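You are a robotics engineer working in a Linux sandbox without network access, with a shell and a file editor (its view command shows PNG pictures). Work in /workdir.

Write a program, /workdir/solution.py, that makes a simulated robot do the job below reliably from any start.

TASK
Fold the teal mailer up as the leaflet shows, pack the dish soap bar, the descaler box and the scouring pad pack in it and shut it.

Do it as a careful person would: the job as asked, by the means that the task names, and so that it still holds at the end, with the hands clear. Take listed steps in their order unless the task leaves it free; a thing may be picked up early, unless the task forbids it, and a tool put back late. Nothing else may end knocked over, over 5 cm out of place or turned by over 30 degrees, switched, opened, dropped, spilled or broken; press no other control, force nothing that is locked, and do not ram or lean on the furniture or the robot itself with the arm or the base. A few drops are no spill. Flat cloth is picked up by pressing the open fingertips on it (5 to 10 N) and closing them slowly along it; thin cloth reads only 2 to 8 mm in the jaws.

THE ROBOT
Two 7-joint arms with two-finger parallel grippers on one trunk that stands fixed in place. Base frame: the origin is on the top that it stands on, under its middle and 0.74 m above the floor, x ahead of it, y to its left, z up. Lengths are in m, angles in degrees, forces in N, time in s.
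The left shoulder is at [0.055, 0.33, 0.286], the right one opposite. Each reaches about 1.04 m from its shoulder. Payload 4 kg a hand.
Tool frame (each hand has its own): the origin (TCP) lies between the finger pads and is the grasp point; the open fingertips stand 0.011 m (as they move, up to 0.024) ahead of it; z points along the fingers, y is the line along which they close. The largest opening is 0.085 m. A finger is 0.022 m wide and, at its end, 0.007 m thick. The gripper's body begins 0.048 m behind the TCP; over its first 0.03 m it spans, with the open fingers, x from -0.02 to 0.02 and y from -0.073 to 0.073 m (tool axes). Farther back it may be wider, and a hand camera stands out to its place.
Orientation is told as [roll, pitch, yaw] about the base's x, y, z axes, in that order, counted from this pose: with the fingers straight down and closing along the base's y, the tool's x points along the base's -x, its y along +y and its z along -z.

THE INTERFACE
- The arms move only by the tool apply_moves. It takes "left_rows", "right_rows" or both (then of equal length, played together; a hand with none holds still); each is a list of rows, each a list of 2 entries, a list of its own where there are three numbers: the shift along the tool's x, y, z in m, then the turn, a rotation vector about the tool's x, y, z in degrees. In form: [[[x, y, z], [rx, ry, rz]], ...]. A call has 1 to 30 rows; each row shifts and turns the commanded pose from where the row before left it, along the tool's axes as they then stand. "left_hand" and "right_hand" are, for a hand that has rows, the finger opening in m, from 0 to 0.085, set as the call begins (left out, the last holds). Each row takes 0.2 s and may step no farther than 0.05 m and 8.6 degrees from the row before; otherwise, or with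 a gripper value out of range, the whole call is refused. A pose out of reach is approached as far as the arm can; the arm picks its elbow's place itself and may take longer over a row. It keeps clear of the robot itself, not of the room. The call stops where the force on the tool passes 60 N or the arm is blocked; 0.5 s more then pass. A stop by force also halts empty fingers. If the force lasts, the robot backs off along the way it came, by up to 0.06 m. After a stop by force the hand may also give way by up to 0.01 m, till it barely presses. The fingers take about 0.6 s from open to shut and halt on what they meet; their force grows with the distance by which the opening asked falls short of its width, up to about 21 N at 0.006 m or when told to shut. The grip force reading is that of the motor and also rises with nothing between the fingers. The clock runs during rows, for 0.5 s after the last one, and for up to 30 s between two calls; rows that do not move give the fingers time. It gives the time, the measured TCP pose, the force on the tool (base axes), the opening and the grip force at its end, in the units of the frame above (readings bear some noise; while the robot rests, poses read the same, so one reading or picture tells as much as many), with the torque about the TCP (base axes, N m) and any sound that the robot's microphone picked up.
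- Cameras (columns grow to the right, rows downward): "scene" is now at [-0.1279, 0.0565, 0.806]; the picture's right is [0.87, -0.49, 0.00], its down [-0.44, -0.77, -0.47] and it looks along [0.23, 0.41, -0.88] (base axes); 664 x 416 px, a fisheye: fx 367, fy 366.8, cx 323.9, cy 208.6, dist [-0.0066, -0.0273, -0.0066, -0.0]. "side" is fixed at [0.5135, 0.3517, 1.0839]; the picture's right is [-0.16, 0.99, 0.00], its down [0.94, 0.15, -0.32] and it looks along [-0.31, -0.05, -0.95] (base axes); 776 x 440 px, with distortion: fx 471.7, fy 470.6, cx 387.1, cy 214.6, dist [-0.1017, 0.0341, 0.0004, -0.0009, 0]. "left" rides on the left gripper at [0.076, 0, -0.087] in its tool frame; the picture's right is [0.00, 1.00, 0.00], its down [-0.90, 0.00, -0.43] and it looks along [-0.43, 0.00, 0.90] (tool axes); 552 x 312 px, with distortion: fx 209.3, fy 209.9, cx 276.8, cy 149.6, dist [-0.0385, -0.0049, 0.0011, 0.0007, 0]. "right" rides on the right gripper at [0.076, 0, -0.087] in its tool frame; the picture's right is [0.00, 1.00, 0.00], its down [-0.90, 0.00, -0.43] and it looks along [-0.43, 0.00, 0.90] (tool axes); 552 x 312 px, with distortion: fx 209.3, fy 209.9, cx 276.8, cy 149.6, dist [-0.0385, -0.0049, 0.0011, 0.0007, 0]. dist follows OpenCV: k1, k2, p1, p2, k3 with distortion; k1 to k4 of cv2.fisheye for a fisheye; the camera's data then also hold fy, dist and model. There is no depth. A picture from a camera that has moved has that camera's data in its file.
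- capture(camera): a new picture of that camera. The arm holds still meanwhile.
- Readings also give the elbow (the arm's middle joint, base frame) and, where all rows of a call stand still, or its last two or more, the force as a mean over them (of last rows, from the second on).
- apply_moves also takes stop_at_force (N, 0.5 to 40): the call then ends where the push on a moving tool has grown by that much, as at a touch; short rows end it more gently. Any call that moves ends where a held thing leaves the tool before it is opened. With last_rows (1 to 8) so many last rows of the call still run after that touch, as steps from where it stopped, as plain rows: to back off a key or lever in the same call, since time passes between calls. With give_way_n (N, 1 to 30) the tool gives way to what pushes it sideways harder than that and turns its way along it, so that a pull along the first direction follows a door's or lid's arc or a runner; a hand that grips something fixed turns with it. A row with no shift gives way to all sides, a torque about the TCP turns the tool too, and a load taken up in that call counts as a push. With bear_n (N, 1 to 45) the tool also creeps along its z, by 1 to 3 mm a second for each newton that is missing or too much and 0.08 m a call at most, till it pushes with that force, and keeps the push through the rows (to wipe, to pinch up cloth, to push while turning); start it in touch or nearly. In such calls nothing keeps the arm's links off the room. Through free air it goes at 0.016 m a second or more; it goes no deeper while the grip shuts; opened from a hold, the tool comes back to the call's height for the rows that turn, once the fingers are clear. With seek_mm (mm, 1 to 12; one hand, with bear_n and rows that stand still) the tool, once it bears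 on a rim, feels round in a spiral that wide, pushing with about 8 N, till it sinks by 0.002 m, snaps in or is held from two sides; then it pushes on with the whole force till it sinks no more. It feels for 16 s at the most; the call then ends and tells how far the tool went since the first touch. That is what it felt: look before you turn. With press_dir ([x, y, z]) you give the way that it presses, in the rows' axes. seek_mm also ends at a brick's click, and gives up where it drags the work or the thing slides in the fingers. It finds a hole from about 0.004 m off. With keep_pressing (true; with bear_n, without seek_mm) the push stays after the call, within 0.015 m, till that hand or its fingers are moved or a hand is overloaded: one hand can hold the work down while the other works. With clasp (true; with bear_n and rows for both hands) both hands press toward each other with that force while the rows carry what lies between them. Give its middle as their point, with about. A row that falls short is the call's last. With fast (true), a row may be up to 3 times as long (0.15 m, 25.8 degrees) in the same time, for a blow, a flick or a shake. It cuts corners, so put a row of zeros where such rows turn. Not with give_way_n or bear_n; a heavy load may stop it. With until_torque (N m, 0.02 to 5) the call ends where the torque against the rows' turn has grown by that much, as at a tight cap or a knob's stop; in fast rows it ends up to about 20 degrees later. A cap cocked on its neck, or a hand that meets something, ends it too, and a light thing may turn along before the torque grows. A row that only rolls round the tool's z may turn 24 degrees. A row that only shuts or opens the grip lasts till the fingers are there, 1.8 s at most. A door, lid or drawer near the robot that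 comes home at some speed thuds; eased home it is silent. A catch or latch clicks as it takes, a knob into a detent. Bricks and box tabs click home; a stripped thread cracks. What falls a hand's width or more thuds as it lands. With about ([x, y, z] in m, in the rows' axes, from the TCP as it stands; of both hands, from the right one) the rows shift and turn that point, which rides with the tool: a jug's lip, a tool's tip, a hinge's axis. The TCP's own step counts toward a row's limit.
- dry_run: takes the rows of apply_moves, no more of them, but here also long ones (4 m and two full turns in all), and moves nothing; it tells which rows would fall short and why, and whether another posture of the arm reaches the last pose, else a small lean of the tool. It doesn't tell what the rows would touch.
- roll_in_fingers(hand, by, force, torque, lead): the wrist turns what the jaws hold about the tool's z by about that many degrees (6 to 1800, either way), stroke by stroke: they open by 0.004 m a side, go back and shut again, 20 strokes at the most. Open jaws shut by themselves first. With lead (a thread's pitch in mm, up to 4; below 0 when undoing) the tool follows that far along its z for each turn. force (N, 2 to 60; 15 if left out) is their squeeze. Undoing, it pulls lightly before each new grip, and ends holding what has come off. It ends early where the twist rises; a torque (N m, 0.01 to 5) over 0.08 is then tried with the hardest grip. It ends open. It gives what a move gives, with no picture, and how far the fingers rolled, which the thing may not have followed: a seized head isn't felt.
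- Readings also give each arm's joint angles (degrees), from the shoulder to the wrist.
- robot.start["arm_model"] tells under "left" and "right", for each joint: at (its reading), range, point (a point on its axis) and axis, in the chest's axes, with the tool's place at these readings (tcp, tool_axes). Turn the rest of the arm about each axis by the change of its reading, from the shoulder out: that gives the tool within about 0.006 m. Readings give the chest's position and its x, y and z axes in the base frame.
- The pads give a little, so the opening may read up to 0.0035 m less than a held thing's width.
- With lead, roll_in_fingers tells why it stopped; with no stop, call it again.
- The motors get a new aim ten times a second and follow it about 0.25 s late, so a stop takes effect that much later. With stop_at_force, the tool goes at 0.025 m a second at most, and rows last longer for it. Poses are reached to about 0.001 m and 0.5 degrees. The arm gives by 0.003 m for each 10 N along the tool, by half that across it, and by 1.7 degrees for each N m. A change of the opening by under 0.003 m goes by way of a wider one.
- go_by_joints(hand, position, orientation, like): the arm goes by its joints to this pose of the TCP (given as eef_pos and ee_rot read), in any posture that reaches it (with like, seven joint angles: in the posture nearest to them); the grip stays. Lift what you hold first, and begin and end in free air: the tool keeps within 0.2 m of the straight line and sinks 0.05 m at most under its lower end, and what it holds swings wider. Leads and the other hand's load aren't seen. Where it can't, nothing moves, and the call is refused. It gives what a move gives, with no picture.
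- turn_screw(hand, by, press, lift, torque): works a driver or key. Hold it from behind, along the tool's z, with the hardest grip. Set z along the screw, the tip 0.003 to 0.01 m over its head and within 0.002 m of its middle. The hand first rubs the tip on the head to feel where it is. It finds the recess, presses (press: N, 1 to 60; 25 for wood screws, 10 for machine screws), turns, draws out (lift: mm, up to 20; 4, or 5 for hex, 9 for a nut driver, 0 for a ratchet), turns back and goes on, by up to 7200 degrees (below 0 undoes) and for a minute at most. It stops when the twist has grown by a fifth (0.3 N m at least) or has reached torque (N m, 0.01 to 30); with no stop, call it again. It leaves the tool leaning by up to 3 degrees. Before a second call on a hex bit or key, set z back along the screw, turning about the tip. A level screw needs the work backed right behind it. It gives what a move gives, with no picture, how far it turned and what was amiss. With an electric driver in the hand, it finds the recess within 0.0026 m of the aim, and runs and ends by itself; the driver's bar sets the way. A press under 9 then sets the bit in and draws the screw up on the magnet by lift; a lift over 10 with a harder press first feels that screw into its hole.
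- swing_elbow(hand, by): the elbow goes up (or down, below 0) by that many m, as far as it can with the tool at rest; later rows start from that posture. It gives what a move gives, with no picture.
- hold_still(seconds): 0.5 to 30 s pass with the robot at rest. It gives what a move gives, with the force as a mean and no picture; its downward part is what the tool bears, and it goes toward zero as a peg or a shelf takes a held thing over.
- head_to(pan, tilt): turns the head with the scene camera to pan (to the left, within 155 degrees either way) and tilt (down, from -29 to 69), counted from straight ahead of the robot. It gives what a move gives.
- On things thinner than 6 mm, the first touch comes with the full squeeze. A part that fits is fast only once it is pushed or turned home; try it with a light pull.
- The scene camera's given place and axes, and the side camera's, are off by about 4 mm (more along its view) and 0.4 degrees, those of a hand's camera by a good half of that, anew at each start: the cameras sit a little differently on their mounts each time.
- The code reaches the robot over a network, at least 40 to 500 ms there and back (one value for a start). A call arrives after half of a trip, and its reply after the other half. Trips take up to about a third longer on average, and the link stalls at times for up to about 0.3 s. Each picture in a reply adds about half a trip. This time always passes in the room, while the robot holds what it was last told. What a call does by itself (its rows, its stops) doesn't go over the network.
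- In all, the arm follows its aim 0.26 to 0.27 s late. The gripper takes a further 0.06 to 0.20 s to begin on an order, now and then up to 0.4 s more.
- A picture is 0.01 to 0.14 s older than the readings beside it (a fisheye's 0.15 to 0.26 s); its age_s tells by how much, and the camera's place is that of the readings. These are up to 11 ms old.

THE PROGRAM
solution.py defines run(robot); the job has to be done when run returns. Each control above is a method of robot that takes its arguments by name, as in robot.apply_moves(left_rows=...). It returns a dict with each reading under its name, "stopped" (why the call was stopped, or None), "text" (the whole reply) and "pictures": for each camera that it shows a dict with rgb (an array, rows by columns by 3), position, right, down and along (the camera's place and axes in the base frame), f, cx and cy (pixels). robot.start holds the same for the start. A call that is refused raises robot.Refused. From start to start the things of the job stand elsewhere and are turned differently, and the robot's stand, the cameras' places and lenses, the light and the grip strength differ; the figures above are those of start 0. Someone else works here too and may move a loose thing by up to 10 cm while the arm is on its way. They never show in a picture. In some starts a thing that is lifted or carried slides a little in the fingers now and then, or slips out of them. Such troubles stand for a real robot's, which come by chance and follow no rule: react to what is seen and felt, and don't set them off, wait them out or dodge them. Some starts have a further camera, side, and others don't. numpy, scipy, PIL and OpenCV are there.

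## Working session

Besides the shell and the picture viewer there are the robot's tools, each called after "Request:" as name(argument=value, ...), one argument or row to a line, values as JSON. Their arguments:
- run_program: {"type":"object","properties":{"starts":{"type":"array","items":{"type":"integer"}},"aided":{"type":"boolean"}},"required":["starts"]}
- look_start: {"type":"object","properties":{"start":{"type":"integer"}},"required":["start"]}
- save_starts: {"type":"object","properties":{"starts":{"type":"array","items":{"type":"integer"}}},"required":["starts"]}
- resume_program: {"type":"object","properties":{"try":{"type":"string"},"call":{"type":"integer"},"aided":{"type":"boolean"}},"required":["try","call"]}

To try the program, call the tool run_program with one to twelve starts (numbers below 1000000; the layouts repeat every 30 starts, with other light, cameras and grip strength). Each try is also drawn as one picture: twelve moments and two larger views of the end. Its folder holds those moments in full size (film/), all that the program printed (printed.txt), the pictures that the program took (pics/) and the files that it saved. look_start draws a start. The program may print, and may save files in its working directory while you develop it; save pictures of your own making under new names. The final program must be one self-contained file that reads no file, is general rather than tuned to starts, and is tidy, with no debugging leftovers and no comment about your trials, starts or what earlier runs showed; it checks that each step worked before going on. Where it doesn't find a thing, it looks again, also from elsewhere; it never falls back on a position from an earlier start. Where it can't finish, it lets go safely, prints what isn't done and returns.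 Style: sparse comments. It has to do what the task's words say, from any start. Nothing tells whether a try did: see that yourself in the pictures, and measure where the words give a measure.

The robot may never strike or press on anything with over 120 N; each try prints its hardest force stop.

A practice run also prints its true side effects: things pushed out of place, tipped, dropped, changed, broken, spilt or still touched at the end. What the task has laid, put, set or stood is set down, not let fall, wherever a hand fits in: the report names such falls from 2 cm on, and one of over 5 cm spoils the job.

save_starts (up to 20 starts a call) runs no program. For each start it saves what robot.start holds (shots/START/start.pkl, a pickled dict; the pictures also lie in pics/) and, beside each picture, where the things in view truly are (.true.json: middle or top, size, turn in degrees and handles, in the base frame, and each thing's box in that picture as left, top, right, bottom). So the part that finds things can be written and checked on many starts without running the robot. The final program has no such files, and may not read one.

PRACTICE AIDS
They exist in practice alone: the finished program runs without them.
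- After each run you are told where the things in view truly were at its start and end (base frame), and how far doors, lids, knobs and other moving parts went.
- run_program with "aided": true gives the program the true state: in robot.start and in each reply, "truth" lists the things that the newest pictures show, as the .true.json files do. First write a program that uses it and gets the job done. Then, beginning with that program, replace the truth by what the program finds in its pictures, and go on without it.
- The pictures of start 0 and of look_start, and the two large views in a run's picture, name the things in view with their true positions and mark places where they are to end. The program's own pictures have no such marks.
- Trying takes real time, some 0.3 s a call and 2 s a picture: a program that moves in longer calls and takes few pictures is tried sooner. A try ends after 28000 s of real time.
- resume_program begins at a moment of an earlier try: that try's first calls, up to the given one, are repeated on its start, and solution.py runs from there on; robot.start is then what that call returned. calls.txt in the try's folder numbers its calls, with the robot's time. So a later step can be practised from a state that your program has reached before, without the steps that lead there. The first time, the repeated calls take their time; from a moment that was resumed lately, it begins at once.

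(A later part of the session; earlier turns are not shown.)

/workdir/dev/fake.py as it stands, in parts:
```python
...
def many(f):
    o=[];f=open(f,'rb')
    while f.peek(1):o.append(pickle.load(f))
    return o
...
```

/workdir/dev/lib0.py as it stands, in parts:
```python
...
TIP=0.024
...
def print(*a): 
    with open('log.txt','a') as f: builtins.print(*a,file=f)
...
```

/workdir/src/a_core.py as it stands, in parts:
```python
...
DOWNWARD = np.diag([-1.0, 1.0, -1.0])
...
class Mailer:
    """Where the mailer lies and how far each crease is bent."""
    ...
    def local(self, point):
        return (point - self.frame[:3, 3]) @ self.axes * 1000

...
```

Request:
run_program(
  starts=[3,8,11,17,19,25],
  aided=true,
)

```text
start 3: the program ran to its end; ended at 801 s after 438 calls; force stops 0; side effects: none; picture: runs/059_start3/film.png
truly, at the start (base frame, m): teal mailer middle [0.344, -0.399, 0.002], turned 102.0 degrees; dish soap bar middle [0.196, 0.122, 0.009], turned 137.0 degrees; teal mailer inside top [0.34, -0.399, 0.003], turned 102.0 degrees; descaler box middle [0.27, 0.299, 0.008], turned 84.0 degrees; scouring pad pack middle [0.06, -0.121, 0.008], turned 62.0 degrees; teal mailer left front ear middle [0.453, -0.491, 0.002], turned to -0.0 degrees (shut 90.0, open 0.0); teal mailer left wall top middle [0.38, -0.565, 0.002], turned to 0.0 degrees (shut 90.0, open 0.0); teal mailer left outer wall middle [0.371, -0.526, 0.002], turned to -0.0 degrees (shut 90.0, open 0.0); teal mailer left inner wall middle [0.388, -0.603, 0.002], turned to 0.0 degrees (shut 90.0, open 0.0); union nut middle [0.41, 0.07, 0.013], turned 92.0 degrees; teal mailer front wall middle [0.431, -0.38, 0.002], turned to -0.0 degrees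 (shut 90.0, open 0.0); teal mailer left back ear middle [0.282, -0.528, 0.002], turned to 0.0 degrees (shut 90.0, open 0.0); teal mailer back wall middle [0.257, -0.417, 0.002], turned to -0.0 degrees (shut 90.0, open 0.0); teal mailer right front ear middle [0.406, -0.27, 0.002], turned to -0.0 degrees (shut 90.0, open 0.0); teal mailer left lid wing middle [0.195, -0.542, 0.002], turned to 0.0 degrees (shut 90.0, open 0.0); teal mailer right outer wall middle [0.317, -0.271, 0.002], turned to -0.0 degrees (shut 90.0, open 0.0)
truly, at the end (base frame, m): teal mailer middle [0.368, -0.284, 0.002], turned -157.0 degrees; dish soap bar middle [0.196, 0.122, 0.009], turned 137.0 degrees; teal mailer inside top [0.369, -0.288, 0.003], turned -157.0 degrees; descaler box middle [0.27, 0.299, 0.008], turned 84.0 degrees; scouring pad pack middle [0.06, -0.121, 0.008], turned 62.0 degrees; teal mailer left lid wing middle [0.503, -0.324, 0.118], turned to 4.7 degrees (shut 90.0, open 0.0); teal mailer left front ear middle [0.452, -0.191, 0.037], turned to -0.1 degrees (shut 90.0, open 0.0); teal mailer tuck flap middle [0.413, -0.391, 0.198], turned to -15.9 degrees (shut 90.0, open 0.0); teal mailer front wall middle [0.347, -0.236, 0.038], turned to 89.5 degrees (shut 90.0, open 0.0); teal mailer lid middle [0.404, -0.369, 0.118], turned to 12.7 degrees (shut 90.0, open 0.0); teal mailer left back ear middle [0.498, -0.302, 0.033], turned to -0.7 degrees (shut 90.0, open 0.0); teal mailer left outer wall middle [0.488, -0.233, 0.002], turned to 0.0 degrees (shut 90.0, open 0.0); teal mailer left wall top middle [0.524, -0.218, 0.002], turned to -0.1 degrees (shut 90.0, open 0.0); teal mailer right wall top middle [0.285, -0.319, 0.075], turned to 79.1 degrees (shut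 90.0, open 0.0); teal mailer left inner wall middle [0.56, -0.203, 0.002], turned to 0.2 degrees (shut 90.0, open 0.0); teal mailer back wall middle [0.394, -0.346, 0.035], turned to 66.3 degrees (shut 90.0, open 0.0)
truly, parts that move: teal mailer left front ear turns from 90 (shut) to 0 (open) degrees: -0 at the start, -0.1 to 1 on the way, -0.1 at the end; teal mailer left wall top turns from 90 (shut) to 0 (open) degrees: 0 at the start, -0.1 to 10.4 on the way, -0.1 at the end; teal mailer left outer wall turns from 90 (shut) to 0 (open) degrees: -0 at the start, -14.4 to 0.3 on the way, 0 at the end; teal mailer left inner wall turns from 90 (shut) to 0 (open) degrees: 0 at the start, 0 to 0.4 on the way, 0.2 at the end; teal mailer front wall turns from 90 (shut) to 0 (open) degrees: -0 at the start, -0 to 134.2 on the way, 89.5 at the end; teal mailer left back ear turns from 90 (shut) to 0 (open) degrees: 0 at the start, -8.1 to 1.4 on the way, -0.7 at the end; teal mailer back wall turns from 90 (shut) to 0 (open) degrees: -0 at the start, -0 to 140.2 on the way, 66.3 at the end; teal mailer right front ear turns from 90 (shut) to 0 (open) degrees: -0 at the start, -0.3 to 156 on the way, 89.5 at the end

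start 8: the program ran to its end; ended at 282 s after 167 calls; force stops 0; side effects: sink parcel left side is still touched; picture: runs/059_start8/film.png
truly, at the start (base frame, m): teal mailer middle [0.044, -0.149, 0.002], turned 61.0 degrees; dish soap bar middle [0.304, 0.32, 0.009], turned -23.0 degrees; teal mailer inside top [0.04, -0.147, 0.003], turned 61.0 degrees; descaler box middle [0.286, 0.103, 0.008], turned 42.0 degrees; scouring pad pack middle [0.207, 0.23, 0.008], turned -132.0 degrees; union nut middle [0.375, 0.007, 0.013], turned 47.0 degrees; teal mailer right front ear middle [0.175, -0.093, 0.002], turned to -0.0 degrees (shut 90.0, open 0.0); teal mailer right inner wall middle [0.146, 0.033, 0.002], turned to 0.0 degrees (shut 90.0, open 0.0); teal mailer right wall top middle [0.127, -0.001, 0.002], turned to 0.0 degrees (shut 90.0, open 0.0); teal mailer front wall middle [0.121, -0.192, 0.002], turned to 0.0 degrees (shut 90.0, open 0.0)
truly, at the end (base frame, m): teal mailer middle [0.03, -0.134, 0.003], turned 70.0 degrees; dish soap bar middle [0.304, 0.32, 0.009], turned -23.0 degrees; teal mailer inside top [0.026, -0.133, 0.004], turned 70.0 degrees; descaler box middle [0.286, 0.103, 0.008], turned 42.0 degrees; scouring pad pack middle [0.207, 0.23, 0.008], turned -132.0 degrees; teal mailer left back ear middle [-0.092, -0.21, 0.003], turned to 1.0 degrees (shut 90.0, open 0.0); teal mailer left outer wall middle [-0.016, -0.256, 0.001], turned to 0.9 degrees (shut 90.0, open 0.0); teal mailer left wall top middle [-0.029, -0.293, 0.002], turned to 0.8 degrees (shut 90.0, open 0.0); teal mailer left inner wall middle [-0.043, -0.33, 0.002], turned to -0.0 degrees (shut 90.0, open 0.0); teal mailer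 back wall middle [-0.054, -0.103, 0.005], turned to 2.6 degrees (shut 90.0, open 0.0); teal mailer left lid wing middle [-0.173, -0.175, 0.009], turned to 1.0 degrees (shut 90.0, open 0.0); teal mailer left front ear middle [0.072, -0.27, 0.004], turned to 1.0 degrees (shut 90.0, open 0.0); teal mailer lid middle [-0.136, -0.073, 0.01], turned to 2.2 degrees (shut 90.0, open 0.0); teal mailer front wall middle [0.113, -0.165, 0.005], turned to 3.9 degrees (shut 90.0, open 0.0); teal mailer right back ear middle [-0.013, 0.003, 0.006], turned to -0.3 degrees (shut 90.0, open 0.0); teal mailer tuck flap middle [-0.214, -0.044, 0.018], turned to 0.5 degrees (shut 90.0, open 0.0)
truly, parts that move: teal mailer right front ear turns from 90 (shut) to 0 (open) degrees: -0 at the start, -0 to -0 on the way, -0 at the end; teal mailer right inner wall turns from 90 (shut) to 0 (open) degrees: 0 at the start, 0 to 0 on the way, 0 at the end; teal mailer right wall top turns from 90 (shut) to 0 (open) degrees: 0 at the start, 0 to 0.1 on the way, 0.1 at the end; teal mailer front wall turns from 90 (shut) to 0 (open) degrees: 0 at the start, -0.1 to 3.9 on the way, 3.9 at the end; teal mailer left outer wall turns from 90 (shut) to 0 (open) degrees: -0 at the start, -0 to 0.9 on the way, 0.9 at the end; teal mailer left wall top turns from 90 (shut) to 0 (open) degrees: 0 at the start, 0 to 0.8 on the way, 0.8 at the end; teal mailer left back ear turns from 90 (shut) to 0 (open) degrees: 0 at the start, 0 to 1.3 on the way, 1 at the end; teal mailer left inner wall turns from 90 (shut) to 0 (open) degrees: 0 at the start, 0 to 0 on the way, -0 at the end

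start 11: the program ran to its end; ended at 290 s after 174 calls; force stops 0; side effects: sink parcel is still touched; picture: runs/059_start11/film.png
truly, at the start (base frame, m): teal mailer middle [0.269, -0.382, 0.002], turned 48.0 degrees; dish soap bar middle [0.038, 0.229, 0.009], turned 174.0 degrees; teal mailer inside top [0.266, -0.379, 0.003], turned 48.0 degrees; descaler box middle [0.281, 0.327, 0.008], turned 180.0 degrees; scouring pad pack middle [0.217, 0.173, 0.008], turned 14.0 degrees; teal mailer right front ear middle [0.41, -0.357, 0.002], turned to -0.0 degrees (shut 90.0, open 0.0); teal mailer right wall top middle [0.383, -0.256, 0.002], turned to 0.0 degrees (shut 90.0, open 0.0); teal mailer right outer wall middle [0.356, -0.286, 0.002], turned to -0.0 degrees (shut 90.0, open 0.0); teal mailer right inner wall middle [0.41, -0.227, 0.002], turned to 0.0 degrees (shut 90.0, open 0.0); teal mailer front wall middle [0.335, -0.442, 0.002], turned to -0.0 degrees (shut 90.0, open 0.0); teal mailer right back ear middle [0.28, -0.239, 0.002], turned to 0.0 degrees (shut 90.0, open 0.0); union nut middle [0.36, 0.07, 0.013], turned 92.0 degrees; teal mailer back wall middle [0.203, -0.322, 0.002], turned to -0.0 degrees (shut 90.0, open 0.0); teal mailer right lid wing middle [0.212, -0.183, 0.002], turned to 0.0 degrees (shut 90.0, open 0.0); teal mailer left front ear middle [0.258, -0.525, 0.002], turned to -0.0 degrees (shut 90.0, open 0.0); teal mailer left outer wall middle [0.182, -0.478, 0.002], turned to -0.0 degrees (shut 90.0, open 0.0)
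truly, at the end (base frame, m): teal mailer middle [0.274, -0.397, 0.002], turned 50.0 degrees; dish soap bar middle [0.038, 0.229, 0.009], turned 174.0 degrees; teal mailer inside top [0.271, -0.395, 0.003], turned 50.0 degrees; descaler box middle [0.281, 0.327, 0.008], turned 180.0 degrees; scouring pad pack middle [0.217, 0.173, 0.008], turned 14.0 degrees; teal mailer left back ear middle [0.134, -0.428, 0.002], turned to 0.1 degrees (shut 90.0, open 0.0); teal mailer back wall middle [0.205, -0.34, 0.002], turned to 0.0 degrees (shut 90.0, open 0.0); teal mailer left outer wall middle [0.19, -0.497, 0.002], turned to 0.0 degrees (shut 90.0, open 0.0); teal mailer left wall top middle [0.165, -0.528, 0.002], turned to -0.0 degrees (shut 90.0, open 0.0); teal mailer left lid wing middle [0.069, -0.368, 0.002], turned to 0.0 degrees (shut 90.0, open 0.0); teal mailer left front ear middle [0.268, -0.54, 0.002], turned to 0.0 degrees (shut 90.0, open 0.0); teal mailer lid middle [0.138, -0.284, 0.002], turned to -0.0 degrees (shut 90.0, open 0.0); teal mailer front wall middle [0.342, -0.454, 0.002], turned to -0.0 degrees (shut 90.0, open 0.0); teal mailer left inner wall middle [0.14, -0.558, 0.002], turned to -0.0 degrees (shut 90.0, open 0.0); teal mailer right back ear middle [0.279, -0.254, 0.002], turned to 0.0 degrees (shut 90.0, open 0.0); teal mailer right outer wall middle [0.357, -0.298, 0.002], turned to 0.3 degrees (shut 90.0, open 0.0)
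truly, parts that move: teal mailer right front ear turns from 90 (shut) to 0 (open) degrees: -0 at the start, -0 to 0.2 on the way, 0.2 at the end; teal mailer right wall top turns from 90 (shut) to 0 (open) degrees: 0 at the start, -0.1 to 0 on the way, -0.1 at the end; teal mailer right outer wall turns from 90 (shut) to 0 (open) degrees: -0 at the start, -0 to 0.3 on the way, 0.3 at the end; teal mailer right inner wall turns from 90 (shut) to 0 (open) degrees: 0 at the start, 0 to 0 on the way, 0 at the end; teal mailer front wall turns from 90 (shut) to 0 (open) degrees: -0 at the start, -0 to 0.4 on the way, -0 at the end; teal mailer right back ear turns from 90 (shut) to 0 (open) degrees: 0 at the start, 0 to 0 on the way, 0 at the end; teal mailer back wall turns from 90 (shut) to 0 (open) degrees: -0 at the start, -0 to 0.1 on the way, 0 at the end; teal mailer right lid wing turns from 90 (shut) to 0 (open) degrees: 0 at the start, 0 to 0 on the way, 0 at the end

start 17: the program ran to its end; ended at 1000 s after 539 calls; force stops 0; side effects: none; picture: runs/059_start17/film.png
truly, at the start (base frame, m): teal mailer middle [0.307, -0.368, 0.002], turned 79.0 degrees; dish soap bar middle [0.266, 0.182, 0.009], turned -126.0 degrees; teal mailer inside top [0.303, -0.367, 0.003], turned 79.0 degrees; descaler box middle [0.149, 0.18, 0.008], turned -142.0 degrees; scouring pad pack middle [0.121, -0.036, 0.008], turned -91.0 degrees; teal mailer right inner wall middle [0.346, -0.163, 0.002], turned to 0.0 degrees (shut 90.0, open 0.0); teal mailer left front ear middle [0.372, -0.495, 0.002], turned to -0.0 degrees (shut 90.0, open 0.0); union nut middle [0.36, 0.07, 0.013], turned 92.0 degrees; teal mailer right wall top middle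 [0.339, -0.201, 0.002], turned to 0.0 degrees (shut 90.0, open 0.0); teal mailer right front ear middle [0.415, -0.273, 0.002], turned to -0.0 degrees (shut 90.0, open 0.0); teal mailer right outer wall middle [0.332, -0.24, 0.002], turned to -0.0 degrees (shut 90.0, open 0.0); teal mailer front wall middle [0.395, -0.384, 0.002], turned to -0.0 degrees (shut 90.0, open 0.0); teal mailer left wall top middle [0.276, -0.535, 0.002], turned to 0.0 degrees (shut 90.0, open 0.0); teal mailer left outer wall middle [0.283, -0.496, 0.002], turned to -0.0 degrees (shut 90.0, open 0.0); teal mailer left inner wall middle [0.268, -0.573, 0.002], turned to 0.0 degrees (shut 90.0, open 0.0); teal mailer right back ear middle [0.243, -0.24, 0.002], turned to 0.0 degrees (shut 90.0, open 0.0)
truly, at the end (base frame, m): teal mailer middle [0.331, -0.262, 0.002], turned 67.0 degrees; dish soap bar middle [0.266, 0.182, 0.009], turned -126.0 degrees; teal mailer inside top [0.327, -0.26, 0.003], turned 67.0 degrees; descaler box middle [0.149, 0.18, 0.008], turned -142.0 degrees; scouring pad pack middle [0.121, -0.036, 0.008], turned -91.0 degrees; teal mailer right lid wing middle [0.308, -0.135, 0.119], turned to 17.5 degrees (shut 90.0, open 0.0); teal mailer tuck flap middle [0.249, -0.227, 0.202], turned to -18.1 degrees (shut 90.0, open 0.0); teal mailer right inner wall middle [0.372, -0.166, 0.076], turned to 73.6 degrees (shut 90.0, open 0.0); teal mailer right wall top middle [0.385, -0.134, 0.062], turned to 38.6 degrees (shut 90.0, open 0.0); teal mailer lid middle [0.258, -0.231, 0.12], turned to 22.1 degrees (shut 90.0, open 0.0); teal mailer right back ear middle [0.328, -0.157, 0.043], turned to 77.8 degrees (shut 90.0, open 0.0); teal mailer left lid wing middle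 [0.216, -0.331, 0.119], turned to 0.8 degrees (shut 90.0, open 0.0); teal mailer right outer wall middle [0.377, -0.155, 0.03], turned to 51.5 degrees (shut 90.0, open 0.0); teal mailer right front ear middle [0.399, -0.193, 0.04], turned to 89.1 degrees (shut 90.0, open 0.0); teal mailer left front ear middle [0.341, -0.389, 0.036], turned to -0.6 degrees (shut 90.0, open 0.0); teal mailer back wall middle [0.27, -0.236, 0.036], turned to 68.3 degrees (shut 90.0, open 0.0)
truly, parts that move: teal mailer right inner wall turns from 90 (shut) to 0 (open) degrees: 0 at the start, 0 to 128.1 on the way, 73.6 at the end; teal mailer left front ear turns from 90 (shut) to 0 (open) degrees: -0 at the start, -13.7 to -0 on the way, -0.6 at the end; teal mailer right wall top turns from 90 (shut) to 0 (open) degrees: 0 at the start, 0 to 74.4 on the way, 38.6 at the end; teal mailer right front ear turns from 90 (shut) to 0 (open) degrees: -0 at the start, -13.7 to 157.3 on the way, 89.1 at the end; teal mailer right outer wall turns from 90 (shut) to 0 (open) degrees: -0 at the start, -0 to 90.4 on the way, 51.5 at the end; teal mailer front wall turns from 90 (shut) to 0 (open) degrees: -0 at the start, -0 to 141.7 on the way, 79.8 at the end; teal mailer left wall top turns from 90 (shut) to 0 (open) degrees: 0 at the start, -0.1 to 5.5 on the way, -0 at the end; teal mailer left outer wall turns from 90 (shut) to 0 (open) degrees: -0 at the start, -6.6 to 0.6 on the way, 0.4 at the end

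start 19: the program ran to its end; ended at 937 s after 500 calls; force stops 0; side effects: none; picture: runs/059_start19/film.png
truly, at the start (base frame, m): teal mailer middle [0.218, -0.295, 0.002], turned 102.0 degrees; dish soap bar middle [0.022, 0.173, 0.009], turned 93.0 degrees; teal mailer inside top [0.215, -0.295, 0.003], turned 102.0 degrees; descaler box middle [0.234, 0.261, 0.008], turned -163.0 degrees; scouring pad pack middle [0.142, 0.171, 0.008], turned 172.0 degrees; union nut middle [0.31, 0.17, 0.013], turned 92.0 degrees; teal mailer left front ear middle [0.328, -0.386, 0.002], turned to -0.0 degrees (shut 90.0, open 0.0); teal mailer front wall middle [0.305, -0.276, 0.002], turned to -0.0 degrees (shut 90.0, open 0.0); teal mailer left wall top middle [0.255, -0.46, 0.002], turned to 0.0 degrees (shut 90.0, open 0.0); teal mailer left inner wall middle [0.263, -0.499, 0.002], turned to 0.0 degrees (shut 90.0, open 0.0); teal mailer left outer wall middle [0.246, -0.422, 0.002], turned to -0.0 degrees (shut 90.0, open 0.0); teal mailer right front ear middle [0.28, -0.165, 0.002], turned to -0.0 degrees (shut 90.0, open 0.0); teal mailer right inner wall middle [0.174, -0.09, 0.002], turned to 0.0 degrees (shut 90.0, open 0.0); teal mailer right wall top middle [0.182, -0.129, 0.002], turned to 0.0 degrees (shut 90.0, open 0.0); teal mailer right outer wall middle [0.191, -0.168, 0.002], turned to -0.0 degrees (shut 90.0, open 0.0)
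truly, at the end (base frame, m): teal mailer middle [0.233, -0.288, 0.002], turned 136.0 degrees; dish soap bar middle [0.022, 0.173, 0.009], turned 93.0 degrees; teal mailer inside top [0.23, -0.291, 0.003], turned 136.0 degrees; descaler box middle [0.234, 0.261, 0.008], turned -163.0 degrees; scouring pad pack middle [0.142, 0.171, 0.008], turned 172.0 degrees; teal mailer tuck flap middle [0.171, -0.351, 0.204], turned to -16.5 degrees (shut 90.0, open 0.0); teal mailer front wall middle [0.275, -0.245, 0.037], turned to 79.0 degrees (shut 90.0, open 0.0); teal mailer lid middle [0.18, -0.342, 0.122], turned to 14.4 degrees (shut 90.0, open 0.0); teal mailer left front ear middle [0.356, -0.324, 0.036], turned to -0.7 degrees (shut 90.0, open 0.0); teal mailer right inner wall middle [0.157, -0.214, 0.08], turned to 73.3 degrees (shut 90.0, open 0.0); teal mailer right front ear middle [0.193, -0.198, 0.04], turned to 84.6 degrees (shut 90.0, open 0.0); teal mailer left lid wing middle [0.259, -0.417, 0.122], turned to 3.9 degrees (shut 90.0, open 0.0); teal mailer right lid wing middle [0.105, -0.263, 0.122], turned to 9.1 degrees (shut 90.0, open 0.0); teal mailer right wall top middle [0.133, -0.191, 0.062], turned to 32.1 degrees (shut 90.0, open 0.0); teal mailer right outer wall middle [0.15, -0.207, 0.03], turned to 51.5 degrees (shut 90.0, open 0.0); teal mailer right back ear middle [0.142, -0.255, 0.042], turned to 93.9 degrees (shut 90.0, open 0.0)
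truly, parts that move: teal mailer left front ear turns from 90 (shut) to 0 (open) degrees: -0 at the start, -8.6 to 0.8 on the way, -0.7 at the end; teal mailer front wall turns from 90 (shut) to 0 (open) degrees: -0 at the start, -0 to 140.7 on the way, 79 at the end; teal mailer left wall top turns from 90 (shut) to 0 (open) degrees: 0 at the start, -0.1 to 8.5 on the way, -0.1 at the end; teal mailer left inner wall turns from 90 (shut) to 0 (open) degrees: 0 at the start, 0 to 0.9 on the way, 0.4 at the end; teal mailer left outer wall turns from 90 (shut) to 0 (open) degrees: -0 at the start, -12.3 to 0.5 on the way, 0.3 at the end; teal mailer right front ear turns from 90 (shut) to 0 (open) degrees: -0 at the start, -8.6 to 158.2 on the way, 84.6 at the end; teal mailer right inner wall turns from 90 (shut) to 0 (open) degrees: 0 at the start, 0 to 131 on the way, 73.3 at the end; teal mailer right wall top turns from 90 (shut) to 0 (open) degrees: 0 at the start, -3.4 to 57.8 on the way, 32.1 at the end

start 25: the program ran to its end; ended at 1020 s after 513 calls; force stops 0; side effects: none; picture: runs/059_start25/film.png
truly, at the start (base frame, m): teal mailer middle [0.202, -0.039, 0.002], turned 139.0 degrees; dish soap bar middle [0.092, 0.584, 0.009], turned 5.0 degrees; teal mailer inside top [0.2, -0.042, 0.003], turned 139.0 degrees; descaler box middle [0.225, 0.489, 0.008], turned -155.0 degrees; scouring pad pack middle [0.084, 0.233, 0.008], turned -173.0 degrees; teal mailer left front ear middle [0.345, -0.046, 0.002], turned to -0.0 degrees (shut 90.0, open 0.0); teal mailer front wall middle [0.26, 0.028, 0.002], turned to -0.0 degrees (shut 90.0, open 0.0); teal mailer left outer wall middle [0.301, -0.124, 0.002],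 turned to -0.0 degrees (shut 90.0, open 0.0); teal mailer left wall top middle [0.332, -0.15, 0.002], turned to 0.0 degrees (shut 90.0, open 0.0); teal mailer right front ear middle [0.173, 0.101, 0.002], turned to -0.0 degrees (shut 90.0, open 0.0); teal mailer left inner wall middle [0.361, -0.175, 0.002], turned to 0.0 degrees (shut 90.0, open 0.0); union nut middle [0.31, 0.32, 0.013], turned 92.0 degrees; teal mailer left back ear middle [0.232, -0.18, 0.002], turned to 0.0 degrees (shut 90.0, open 0.0); teal mailer right outer wall middle [0.104, 0.045, 0.002], turned to -0.0 degrees (shut 90.0, open 0.0); teal mailer back wall middle [0.145, -0.107, 0.002], turned to -0.0 degrees (shut 90.0, open 0.0); teal mailer right wall top middle [0.073, 0.071, 0.002], turned to 0.0 degrees (shut 90.0, open 0.0)
truly, at the end (base frame, m): teal mailer middle [0.332, -0.18, 0.002], turned 73.0 degrees; dish soap bar middle [0.092, 0.584, 0.009], turned 5.0 degrees; teal mailer inside top [0.329, -0.179, 0.003], turned 73.0 degrees; descaler box middle [0.225, 0.489, 0.008], turned -155.0 degrees; scouring pad pack middle [0.084, 0.233, 0.008], turned -173.0 degrees; teal mailer tuck flap middle [0.235, -0.15, 0.202], turned to -15.2 degrees (shut 90.0, open 0.0); teal mailer right lid wing middle [0.284, -0.051, 0.12], turned to -0.1 degrees (shut 90.0, open 0.0); teal mailer left lid wing middle [0.222, -0.26, 0.12], turned to 4.1 degrees (shut 90.0, open 0.0); teal mailer lid middle [0.252, -0.155, 0.121], turned to 13.7 degrees (shut 90.0, open 0.0); teal mailer right inner wall middle [0.363, -0.08, 0.076], turned to 74.5 degrees (shut 90.0, open 0.0); teal mailer left front ear middle [0.357, -0.306, 0.036], turned to -0.7 degrees (shut 90.0, open 0.0); teal mailer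 right wall top middle [0.373, -0.047, 0.062], turned to 37.2 degrees (shut 90.0, open 0.0); teal mailer right front ear middle [0.395, -0.105, 0.041], turned to 89.4 degrees (shut 90.0, open 0.0); teal mailer right back ear middle [0.319, -0.078, 0.042], turned to 82.0 degrees (shut 90.0, open 0.0); teal mailer front wall middle [0.39, -0.198, 0.037], turned to 76.9 degrees (shut 90.0, open 0.0); teal mailer left back ear middle [0.237, -0.269, 0.034], turned to -0.6 degrees (shut 90.0, open 0.0)
truly, parts that move: teal mailer left front ear turns from 90 (shut) to 0 (open) degrees: -0 at the start, -2.4 to 1.3 on the way, -0.7 at the end; teal mailer front wall turns from 90 (shut) to 0 (open) degrees: -0 at the start, -0 to 136.4 on the way, 76.9 at the end; teal mailer left outer wall turns from 90 (shut) to 0 (open) degrees: -0 at the start, -10.7 to 0.4 on the way, 0.3 at the end; teal mailer left wall top turns from 90 (shut) to 0 (open) degrees: 0 at the start, -0.1 to 8 on the way, -0.1 at the end; teal mailer right front ear turns from 90 (shut) to 0 (open) degrees: -0 at the start, -2.3 to 158.7 on the way, 89.4 at the end; teal mailer left inner wall turns from 90 (shut) to 0 (open) degrees: 0 at the start, 0 to 0.3 on the way, 0.1 at the end; teal mailer left back ear turns from 90 (shut) to 0 (open) degrees: 0 at the start, -5.3 to 1.4 on the way, -0.6 at the end; teal mailer right outer wall turns from 90 (shut) to 0 (open) degrees: -0 at the start, -0 to 90.4 on the way, 51.4 at the end
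```

```bash
cd /workdir; cat > dev/lg <<'E'
#!/bin/bash
# dev/lg START [from,to] : compact log of the newest run of that start
d=$(ls -d /workdir/runs/*_start$1 | sort -V | tail -1)
sed -E 's/ L[-0-9.,]+ R[-0-9.,]+ M/ M/;s/array//g;s/ +/ /g' <(grep -v '^  see' $d/log.txt >/dev/null; awk '/^  see/{sub(/ L[-0-9.,]+ R[-0-9.,]+/,""); if(NF<=4)next} /^set_up/{k=$2 $3 $4; sub(/ [0-9.]+ s$/,""); if(k==o)next;o=k} {sub(/ L/," l");print}' $d/log.txt) | cut -c1-170 | sed -n "${2:-1,60}p"
E
chmod +x dev/lg; dev/lg 3; dev/lg 8 1,14; dev/lg 11 1,12; cat /tmp/f1.txt | cut -c1-250
```

```text
== raising the front wall
set_up left [ 0.344 -0.399 102. ] [(12, 0.051)] (([-120., 35., 27.]), ([-0., -0.]), 90)
 see #39 t78 M336,-398,106 fr=5
set_up left [ 0.336 -0.398 106. ] [(12, 0.064)] (([-120., 35., 27.]), ([-0., -0.]), 90)
 see #64 t122 M328,-399,109 fr=75
== raising the back wall
carry right 15 [ 0.328 -0.299 229. ]
set_up right [ 0.328 -0.299 229. ] [(3, 0.027)] (([-165., 0., 26.]), ([-0.31, 0. ]), 180)
over r=203 #111 t223 l1.0,-7.7,28.7 R-9.4,11.4,-2.7 M320,-295,-135 tilt4 ba=140 li=16 tu=-42 be-=-8 w-=-2 s-=-14 t-=10
 see #120 t237 M324,-300,-133 ba=78 tu=-15 be-=-1 w-=4 s-=0 t-=1
== folding the ears in
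carry left 11 [ 0.399 -0.425 -109. ]
 see #130 t251 M324,-298,-132 li=14
 see #138 t268 M399,-424,-109 fr=90 ba=71
set_up right [ 0.399 -0.424 -109. ] [(0, 0.024), (0, 0.024), (0, 0.018), (1, 0.021), (0, 0.041)] (([-56., -52., 59.]), ([-0.47, -0. ]), 180)
 see #164 t322 M405,-407,-109 be+=68
carry left 3 [ 0.405 -0.382 -97. ]
set_up right [ 0.408 -0.363 -97. ] [(0, 0.024), (0, 0.024), (0, 0.017), (1, 0.02), (0, 0.043)] (([-56., -52., 59.]), ([-0.47, -0. ]), 180)
 see #182 t354 M408,-363,-97 fe+=87
== rolling a side
rolled #198 t393 l3.5,-1.5,-0.1 R-5.8,4.3,14.4 M407,-364,-97 i+=2
rolled #219 t436 l9.6,0.3,-0.1 R-13.3,3.0,20.2 M407,-366,-97 ba=66 fe+=90 be+=90 s+=90 t+=33 i+=129
 see #226 t444 M409,-360,-97 fe+=87 be+=68 s+=50 t+=14 i+=74
== locking a side
set_up right [ 0.409 -0.36 -97. ] [(0, 0.024), (0, 0.024), (0, 0.017), (1, 0.02), (0, 0.042)] (([-56., -52., 59.]), ([-0.47, -0. ]), 180)
 >> stopped in row 3 (right hand): the held thing left the tool; the commanded pose is now the measured one
 see #261 t508 M409,-363,-97 ba=69 be+=71 t+=37
 >> heard: click, click
 see #294 t569 M409,-363,-97 ba=66 fe+=90 be+=89 s+=90 t+=79 i+=100
== folding the ears in
carry left 11 [ 0.359 -0.288 203. ]
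carry left 11 [ 0.234 -0.288 143. ]
 >> left hand out of reach, approached as far as the arm can: row 2 (row 2: the arm would meet the other arm; short by 0.009 m and 0.0 degrees)
folding the ears in: the left arm fell short of its aim
carry left 11 [ 0.243 -0.284 143. ]
 >> left hand out of reach, approached as far as the arm can: row 3 (row 3: the arm would meet the other arm; short by 0.011 m and 0.0 degrees)
folding the ears in: the left arm fell short of its aim
carry left 11 [ 0.243 -0.284 143. ]
 >> left hand out of reach, approached as far as the arm can: row 3 (row 3: the arm would meet the other arm; short by 0.011 m and 0.0 degrees)
folding the ears in: the left arm fell short of its aim
carry left 11 [ 0.243 -0.284 143. ]
 >> left hand out of reach, approached as far as the arm can: row 3 (row 3: the arm would meet the other arm; short by 0.011 m and 0.0 degrees)
folding the ears in: the left arm fell short of its aim
carry left 11 [ 0.243 -0.284 143. ]
 >> left hand out of reach, approached as far as the arm can: row 3 (row 3: the arm would meet the other arm; short by 0.011 m and 0.0 degrees)
folding the ears in: the left arm fell short of its aim
carry left 11 [ 0.243 -0.284 143. ]
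 >> left hand out of reach, approached as far as the arm can: row 3 (row 3: the arm would meet the other arm; short by 0.01 m and 0.0 degrees)
folding the ears in: the left arm fell short of its aim
Trouble('it failed again and again') [('run', 1266), ('work', 1141), ('do', 1248), ('do', 1131)]
== raising the front wall
set_up left [ 0.044 -0.149 61. ] [(12, 0.052)] (([-120., 49., 22.]), ([0. , 0.59]), 0)
set_up left [ 0.043 -0.148 61. ] [(12, 0.05)] (([-120., 49., 22.]), ([0. , 0.59]), 0)
set_up left [ 0.042 -0.146 62. ] [(12, 0.047)] (([-120., 49., 22.]), ([0. , 0.59]), 0)
 see #141 t240 M37,-140,66 ba=2 li=2
set_up left [ 0.037 -0.14 66. ] [(12, 0.034)] (([-120., 49., 22.]), ([0. , 0.59]), 0)
 see #167 t281 M30,-134,70 tilt1 fr=4
Trouble('it failed again and again') [('run', 1266), ('work', 1134), ('do', 1248), ('do', 1131)]
== raising the front wall
set_up right [ 0.269 -0.382 48. ] [(8, 0.062)] (([-60., 45., 22.]), ([0.42, 0.42]), -6)
set_up right [ 0.27 -0.387 48. ] [(8, 0.063)] (([-60., 45., 22.]), ([0.42, 0.42]), -6)
set_up right [ 0.271 -0.392 49. ] [(8, 0.062)] (([-60., 45., 22.]), ([0.42, 0.42]), -6)
set_up right [ 0.272 -0.393 49. ] [(8, 0.063)] (([-60., 45., 22.]), ([0.42, 0.42]), -6)
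Trouble('it failed again and again') [('run', 1266), ('work', 1134), ('do', 1248), ('do', 1131)]
0 DONE 0.0;
1 aside descaler box [  0.18   0.25 210.  ];DONE 0.0;
2 DONE 0.0;
3 DONE 0.0;
4 aside scouring pad pack [  0.24   0.22 300.  ];aside scouring pad pack [  0.27   0.22 330.  ];aside scouring pad pack [ 0.27  0.22 30.  ];aside scouring pad pack [ 0.27  0.22 30.  ];aside scouring pad pack [ 0.27  0.22 30.  ];aside scouring pad pac
5 DONE 0.0;
6 DONE 0.0;
7 DONE 0.0;
8 aside descaler box [  0.45   0.31 240.  ];DONE 0.0;
9 folding the ears in: the left arm fell short of its aim;folding the ears in: the left arm fell short of its aim;folding the ears in: the left arm fell short of its aim;folding the ears in: the left arm fell short of its aim;folding the ears in: the
10 DONE 0.0;
11 aside dish soap bar [  0.15   0.04 240.  ];DONE 0.0;
12 DONE 0.0;
13 DONE 0.0;
14 aside descaler box [  0.57   0.25 240.  ];aside scouring pad pack [  0.27   0.31 150.  ];aside scouring pad pack [0.36 0.4  0.  ];aside scouring pad pack [0.33 0.43 0.  ];aside descaler box [  0.57   0.22 270.  ];aside scouring pad pack [  0.33   
15 DONE 0.0;
16 aside dish soap bar [  0.36   0.37 330.  ];aside scouring pad pack [  0.3    0.22 330.  ];aside scouring pad pack [0.3  0.22 0.  ];aside scouring pad pack [0.3  0.22 0.  ];aside scouring pad pack [0.3  0.22 0.  ];aside scouring pad pack [0.3  0.22
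17 DONE 0.0;
18 DONE 0.0;
19 aside dish soap bar [  0.15   0.04 120.  ];DONE 0.0;
20 DONE 0.0;
21 aside scouring pad pack [  0.27   0.19 180.  ];DONE 0.0;
22 DONE 0.0;
23 DONE 0.0;
24 DONE 0.0;
25 aside scouring pad pack [ 0.3   0.49 30.  ];DONE 0.0;
26 aside scouring pad pack [ 0.21  0.28 90.  ];DONE 0.0;
27 DONE 0.0;
28 DONE 0.0;
29 aside dish soap bar [  0.21   0.25 210.  ];packing the scouring pad pack: no way to take the scouring pad pack;packing the scouring pad pack: no way to take the scouring pad pack;packing the scouring pad pack: no way to take the scouring pad pack;
1918.0 s
```

```bash
cd /workdir && sed -i 's/sub(\/ \[0-9.\]+ s$\/,"");/sub(\/ [0-9.]+ s$\/,""); gsub(\/, 0\\.[0-9]+\\)\/,")");/' dev/lg; dev/lg 17 1,30; dev/lg 19 1,24; dev/lg 25 1,28
```

```text
== raising the front wall
set_up right [ 0.307 -0.368 79. ] [(8)] (([80., 45., 22.]), ([0.42, 0.42]), 96)
 see #41 t73 M308,-371,79 fr=80
== raising the back wall
carry right 12 [ 0.308 -0.371 307. ]
set_up right [ 0.308 -0.371 -53. ] [(4)] (([-165., 0., 26.]), ([-0.31, 0. ]), 180)
over r=205 #88 t173 l-0.2,1.2,28.6 R-2.9,5.9,-0.8 M308,-384,-54 tilt2 ba=66 li=21 tu=-45 be-=-3 s-=-6 t-=4
 see #97 t185 M310,-383,-53 ba=72 li=26 tu=-17 be-=-1 w-=2 s-=0 t-=1
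== folding the ears in
carry right 10 [ 0.31 -0.383 55. ]
carry right 8 [ 0.335 -0.258 67. ]
 see #124 t233 M312,-381,55 ba=69
 see #131 t246 M334,-258,67 fr=90 li=24
set_up left [ 0.334 -0.258 67. ] [(0), (0), (0), (1), (0)] (([-56., -52., 59.]), ([-0.47, -0. ]), 180)
 see #156 t296 M334,-258,67 ba=66 li=21 fe+=89 be+=78 w+=40
== rolling a side
rolled #176 t346 l-5.9,3.4,9.2 R2.7,-1.9,-0.2 M335,-259,67 
rolled #201 t396 l-9.1,2.9,10.7 R7.4,-1.4,0.0 M335,-258,66 ba=54 be+=90 w+=58 s+=90 t+=32 i+=127
 see #210 t408 M334,-261,67 ba=56 be+=78 s+=50 t+=14 i+=72
== locking a side
 >> stopped in row 4 (left hand): the held thing left the tool; the commanded pose is now the measured one
locking a side: the left arm fell short of its aim
 see #259 t500 M333,-259,67 fr=80 ba=70 w+=17 t+=33 i+=74
 see #272 t518 M333,-260,67 fr=90
set_up left [ 0.333 -0.26 67. ] [(0), (0), (0), (1), (0)] (([-56., -52., 59.]), ([-0.47, -0. ]), 180)
locking a side: the left arm fell short of its aim
 see #315 t600 M333,-260,67 fr=80 ba=68 s+=52 t+=38
 see #328 t618 M334,-260,67 fr=90
set_up left [ 0.334 -0.26 67. ] [(0), (0), (0), (1), (0)] (([-56., -52., 59.]), ([-0.47, -0. ]), 180)
locking a side: the left arm fell short of its aim
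== raising the front wall
set_up left [ 0.218 -0.295 102. ] [(0)] (([-125., 30., 26.]), ([-0.22, -0.22]), 91)
set_up left [ 0.21 -0.294 106. ] [(0)] (([-125., 30., 26.]), ([-0.22, -0.22]), 91)
set_up left [ 0.2 -0.294 109. ] [(0)] (([-125., 30., 26.]), ([-0.22, -0.22]), 91)
 see #88 t162 M192,-295,112 ba=2 li=2
set_up left [ 0.192 -0.295 112. ] [(0)] (([-125., 30., 26.]), ([-0.22, -0.22]), 91)
set_up left [ 0.183 -0.296 116. ] [(0)] (([-130., 45., 22.]), ([-0.42, 0.42]), 6)
 see #124 t224 M184,-296,116 ba=0
 see #141 t258 M173,-298,120 fr=2 li=0
set_up left [ 0.173 -0.298 120. ] [(2)] (([-130., 45., 22.]), ([-0.42, 0.42]), 6)
 see #166 t300 M171,-298,121 fr=79
== raising the back wall
carry left 17 [ 0.246 -0.198 229. ]
set_up right [ 0.246 -0.198 229. ] [(3)] (([-165., 0., 26.]), ([-0.31, 0. ]), 180)
over r=206 #213 t409 l2.0,-6.9,29.3 R-10.2,12.4,-3.5 M240,-195,-134 tilt3 ba=140 li=16 tu=-42 be-=-8 s-=-12 t-=8
 see #222 t422 M246,-201,-131 ba=78 tu=-16 be-=-1 w-=4 s-=0 t-=0
== folding the ears in
carry left 29 [ 0.296 -0.101 -35. ]
 see #245 t470 M294,-99,-35 tilt1 fr=89 ba=70
set_up right [ 0.294 -0.099 -35. ] [(0), (0), (0), (1), (0)] (([-56., -52., 59.]), ([-0.47, -0. ]), 180)
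 see #267 t513 M294,-100,-35 tilt1 li=14 fe+=88 be+=82 w+=11
== rolling a side
 see #270 t513 M294,-100,-35 tilt1 
rolled #284 t554 l10.5,-1.7,-5.3 R-14.8,3.0,22.8 M297,-101,-35 fe+=90 be+=90 s+=90 t+=35 i+=128
== raising the front wall
set_up left [ 0.202 -0.039 139. ] [(0)] (([-120., 35., 27.]), ([-0., -0.]), -90)
 see #39 t77 M198,-42,142 fr=2
set_up left [ 0.198 -0.042 142. ] [(0)] (([-120., 35., 27.]), ([-0., -0.]), -90)
 see #64 t123 M190,-47,146 fr=77
== raising the back wall
carry left 18 [ 0.29 -0.147 254. ]
set_up right [ 0.29 -0.147 254. ] [(1)] (([-165., 0., 26.]), ([-0.31, 0. ]), 180)
over r=205 #108 t223 l3.3,-4.8,28.8 R-6.9,9.3,-2.5 M277,-146,-110 tilt3 ba=76 li=15 tu=-40 be-=-5 w-=-3 s-=-11 t-=8
 see #117 t237 M287,-148,-107 ba=78 tu=-14 be-=-1 w-=4 s-=0 t-=1
== folding the ears in
carry right 21 [ 0.337 -0.173 73. ]
 see #139 t284 M336,-176,73 tilt2 fr=89 ba=70
set_up left [ 0.336 -0.176 73. ] [(0), (0), (0), (1), (0)] (([-56., -52., 59.]), ([-0.47, -0. ]), 180)
 see #162 t332 M336,-175,73 tilt1 fe+=91 be+=82
== rolling a side
 see #165 t332 M336,-175,73 tilt1 
rolled #182 t385 l-9.7,2.2,9.9 R9.5,-0.9,-4.7 M336,-173,73 tilt1 be+=90 s+=90 t+=32 i+=128
 see #189 t392 M335,-177,73 tilt1 be+=82 s+=50 t+=14 i+=74
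== locking a side
 see #192 t392 M335,-177,73 tilt1 
set_up left [ 0.335 -0.177 73. ] [(0), (0), (0), (1), (0)] (([-56., -52., 59.]), ([-0.47, -0. ]), 180)
 >> stopped in row 4 (left hand): the held thing left the tool; the commanded pose is now the measured one
locking a side: the left arm fell short of its aim
 see #240 t493 M335,-176,73 fr=77 ba=76 t+=30
 see #253 t514 M335,-177,73 fr=90 ba=73
locking a side: the left arm fell short of its aim
 see #294 t598 M334,-177,73 fr=77 ba=70 li=13 s+=52 t+=35
```

```bash
cd /workdir && cat > dev/rd.py <<'E'
# dev/rd.py START l|r a b : fingertip in the mailer frame (as of the nearest earlier look) for calls a..b of the newest run of that start
import sys;sys.path.insert(0,'/workdir/dev');a=sys.argv[1:];sys.argv=['x']
from fake import *
d=sorted(glob.glob('/workdir/runs/*_start'+a[0]))[-1]
h={'l':'left','r':'right'}[a[1]];R=many(d+'/readings.pkl');L=many(d+'/looks.pkl')
for r in R:
    if not float(a[2])<=r['time_s']<=float(a[3]):continue
    t=[l for l in L if l['reading']['time_s']<=r['time_s']][-1]['truth']['teal mailer'];M=Mailer([*t['centre'][:2],t['yaw']])
    Q=Rotation.from_euler('xyz',r[h+'_ee_rot'],degrees=True).as_matrix()@DOWNWARD
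    print(round(r['time_s']),*np.round(M.local(r[h+'_eef_pos']+Q[:,2]*TIP),1),'| g',round(r[h+'_gripper_width']*1000,1),'F',*np.round(r[h+'_wrist_force']@M.axes,1),(r['stopped'] or '')[11:18])
E
python3 dev/rd.py 11 r 48 72; echo; python3 dev/rd.py 19 l 50 74; echo; python3 dev/rd.py 17 r 48 66; echo;python3 dev/rd.py 17 l 315 335; grep -n "stop_at" runs/059_start11/calls.txt | head -3 | cut -c1-200; cut -c1-150 runs/015*/log.txt | head -8;  cut -c1-150 runs/014*/log.txt | head -12; grep -n -A8 "def touch" dev/lib0.py
```

```text
48 35.3 -144.3 99.3 | g 0.2 F -0.5 -0.5 -1.1 
49 35.2 -144.0 99.8 | g 0.2 F 0.2 -0.8 -0.6 
51 34.7 -145.3 9.7 | g 0.2 F -1.0 0.3 -0.2 
54 35.4 -144.0 1.1 | g 0.2 F 0.2 0.2 0.2 row 11 
56 35.2 -139.6 1.3 | g 0.2 F -0.3 -1.3 -0.3 row 10 
59 36.2 -69.3 58.8 | g 0.2 F 0.0 -0.6 -0.4 
62 34.6 -20.6 35.2 | g 0.2 F -0.1 0.4 0.2 
65 34.8 -20.7 35.3 | g 0.2 F 0.5 -0.4 0.4 
67 34.7 -94.9 50.9 | g 0.2 F -0.1 -0.2 0.3 
68 43.3 -136.2 93.4 | g 0.2 F 0.9 0.4 0.6 
71 -54.8 -24.4 278.2 | g 0.2 F -0.5 0.2 0.1 

50 35.2 -143.9 97.7 | g 0.0 F 0.1 0.4 -0.1 
52 35.0 -144.0 98.2 | g 0.0 F -0.7 -1.4 0.2 
53 34.6 -144.2 7.9 | g 0.0 F -0.6 -0.5 0.8 
56 34.6 -144.1 -0.1 | g 0.0 F -0.4 0.8 0.1 row 11 
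59 35.2 -136.5 0.0 | g 0.0 F -0.6 -1.0 0.2 row 12 
63 35.8 -67.8 58.1 | g 0.0 F -0.4 0.3 0.3 
65 35.5 -16.5 34.3 | g 0.0 F 0.2 0.3 -0.5 
68 35.5 -16.6 34.2 | g 0.0 F 0.1 0.5 0.8 
70 36.0 -93.6 50.3 | g 0.0 F 0.3 -0.5 -0.3 
72 27.6 -134.2 93.9 | g 0.0 F -0.7 0.1 -0.5 

50 35.6 -145.3 8.7 | g 0.0 F -0.8 -0.1 0.8 
52 35.9 -144.1 -2.2 | g 0.0 F 0.2 -0.2 0.5 
53 35.8 -145.0 2.6 | g 0.0 F -0.6 1.1 0.0 
56 35.8 -137.8 1.3 | g 0.0 F 0.6 -0.7 -0.2 row 11 
60 35.5 -74.9 73.0 | g 0.0 F -4.6 -6.6 32.5 
62 35.8 -20.3 39.8 | g 0.0 F -1.5 -6.0 6.9 
65 36.1 -19.5 39.0 | g 0.0 F -0.1 -5.8 4.8 

316 239.3 0.9 118.2 | g 0.2 F -0.6 0.2 0.3 
319 262.2 -15.2 97.9 | g 0.2 F -0.4 0.2 0.1 
320 262.1 -15.2 98.1 | g 0.2 F 0.5 -0.3 -0.3 
322 260.8 -13.5 6.7 | g 0.2 F 0.2 0.1 0.0 
324 262.5 -13.6 -3.2 | g 0.2 F -0.5 -0.4 1.2 
325 262.8 -13.9 0.2 | g 0.2 F -0.4 -0.3 -0.8 
328 255.8 -14.3 -0.3 | g 0.2 F 1.0 -0.5 0.0 row 10 
331 194.7 -15.3 58.0 | g 0.2 F -0.0 0.1 -0.8 
0.07799999999999999
holder left 0.026 [0.261 0.055 0.003] (30, 210, 180)
[ 0.4401 -0.0336  0.0228]
edge 112.4 FL [ 3.7  1.9 28.4] FR [-0.5 -0.7 -0.4] M300,-64,92 t0 
[ 0.7  0.5 -0.4]
a89 115.6 FL [ 0.7  2.9 28. ] FR [ 0.3 -1.8  0.7] M295,-66,90 t0 fw=83 rbe=1 rlw=1 rwt=1
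a125 118.2 FL [ 1.8  3.5 28.5] FR [ 0.1 -2.1  2.2] M295,-66,90 t0 fw=120 rbe=1 rlw=1 rwt=1
rel 120.6 FL [ 2.2  3.5 28.7] FR [-0.9 -0.4  0.6] M295,-66,90 t0 fw=70 rbe=1 rlw=1 rwt=1
   >> left hand out of reach, approached as far as the arm can: row 1 (row 1: joint 4 at its end (1 is at the shoulder); short by 0.043 m and 0.0 degr
   >> left hand out of reach, approached as far as the arm can: row 16 (row 16: joint 4 at its end (1 is at the shoulder); short by 0.003 m and 0.0 de
   >> left hand out of reach, approached as far as the arm can: row 2 (row 2: joint 4 at its end (1 is at the shoulder); short by 0.0 m and 0.0 degree
[ 0.4394 -0.0183  0.0224]
edge 114.0 FL [-0.5 -0.2  0.7] FR [0.4 0.2 0.3] M289,-65,93 t0 
[-10.8  -0.5  -2.1]
a89 117.2 FL [-0.4  0.1  0.3] FR [-0.1  0.3 -0.4] M286,-65,93 t0 
a125 119.9 FL [-0.3  0.2  0.3] FR [ 0.1 -0.1 -0.1] M286,-65,93 t0 
rel 122.1 FL [ 0.1 -0.1  0.3] FR [-0.2 -0.5  0. ] M286,-65,93 t0 
a135 124.7 FL [0.  0.1 0.2] FR [-0.1 -0.  -0.4] M286,-65,93 t0 
rel 127.0 FL [ 0.1 -0.4  1.2] FR [-0.4  0.3 -0.7] M286,-65,93 t0 
a140 129.6 FL [0.  0.3 0.1] FR [-0.1  0.3  0. ] M286,-65,93 t0 
82:def touch(b,h,d=(0,0,-1),f=3,dist=0.015,step=0.001):
83-    p,R=b.cmd[h];n=int(dist/step)
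84-    b.play({h:[(p+np.array(d)*step*(i+1),R) for i in range(n)]},stop_at_force=f)
85-    return b.pose(h)
86-def still(b,h,n=3,**kw): b.play({h:[b.cmd[h]]*n},**kw)
87-def lean(Q,du,dv,cam):
88-    "hand whose wrist leans du, dv degrees towards +u, +v; camera towards cam"
89-    return Q@frame([-np.tan(np.radians(du)),-np.tan(np.radians(dv)),-1],cam)
90-def press(b,h,n):
```

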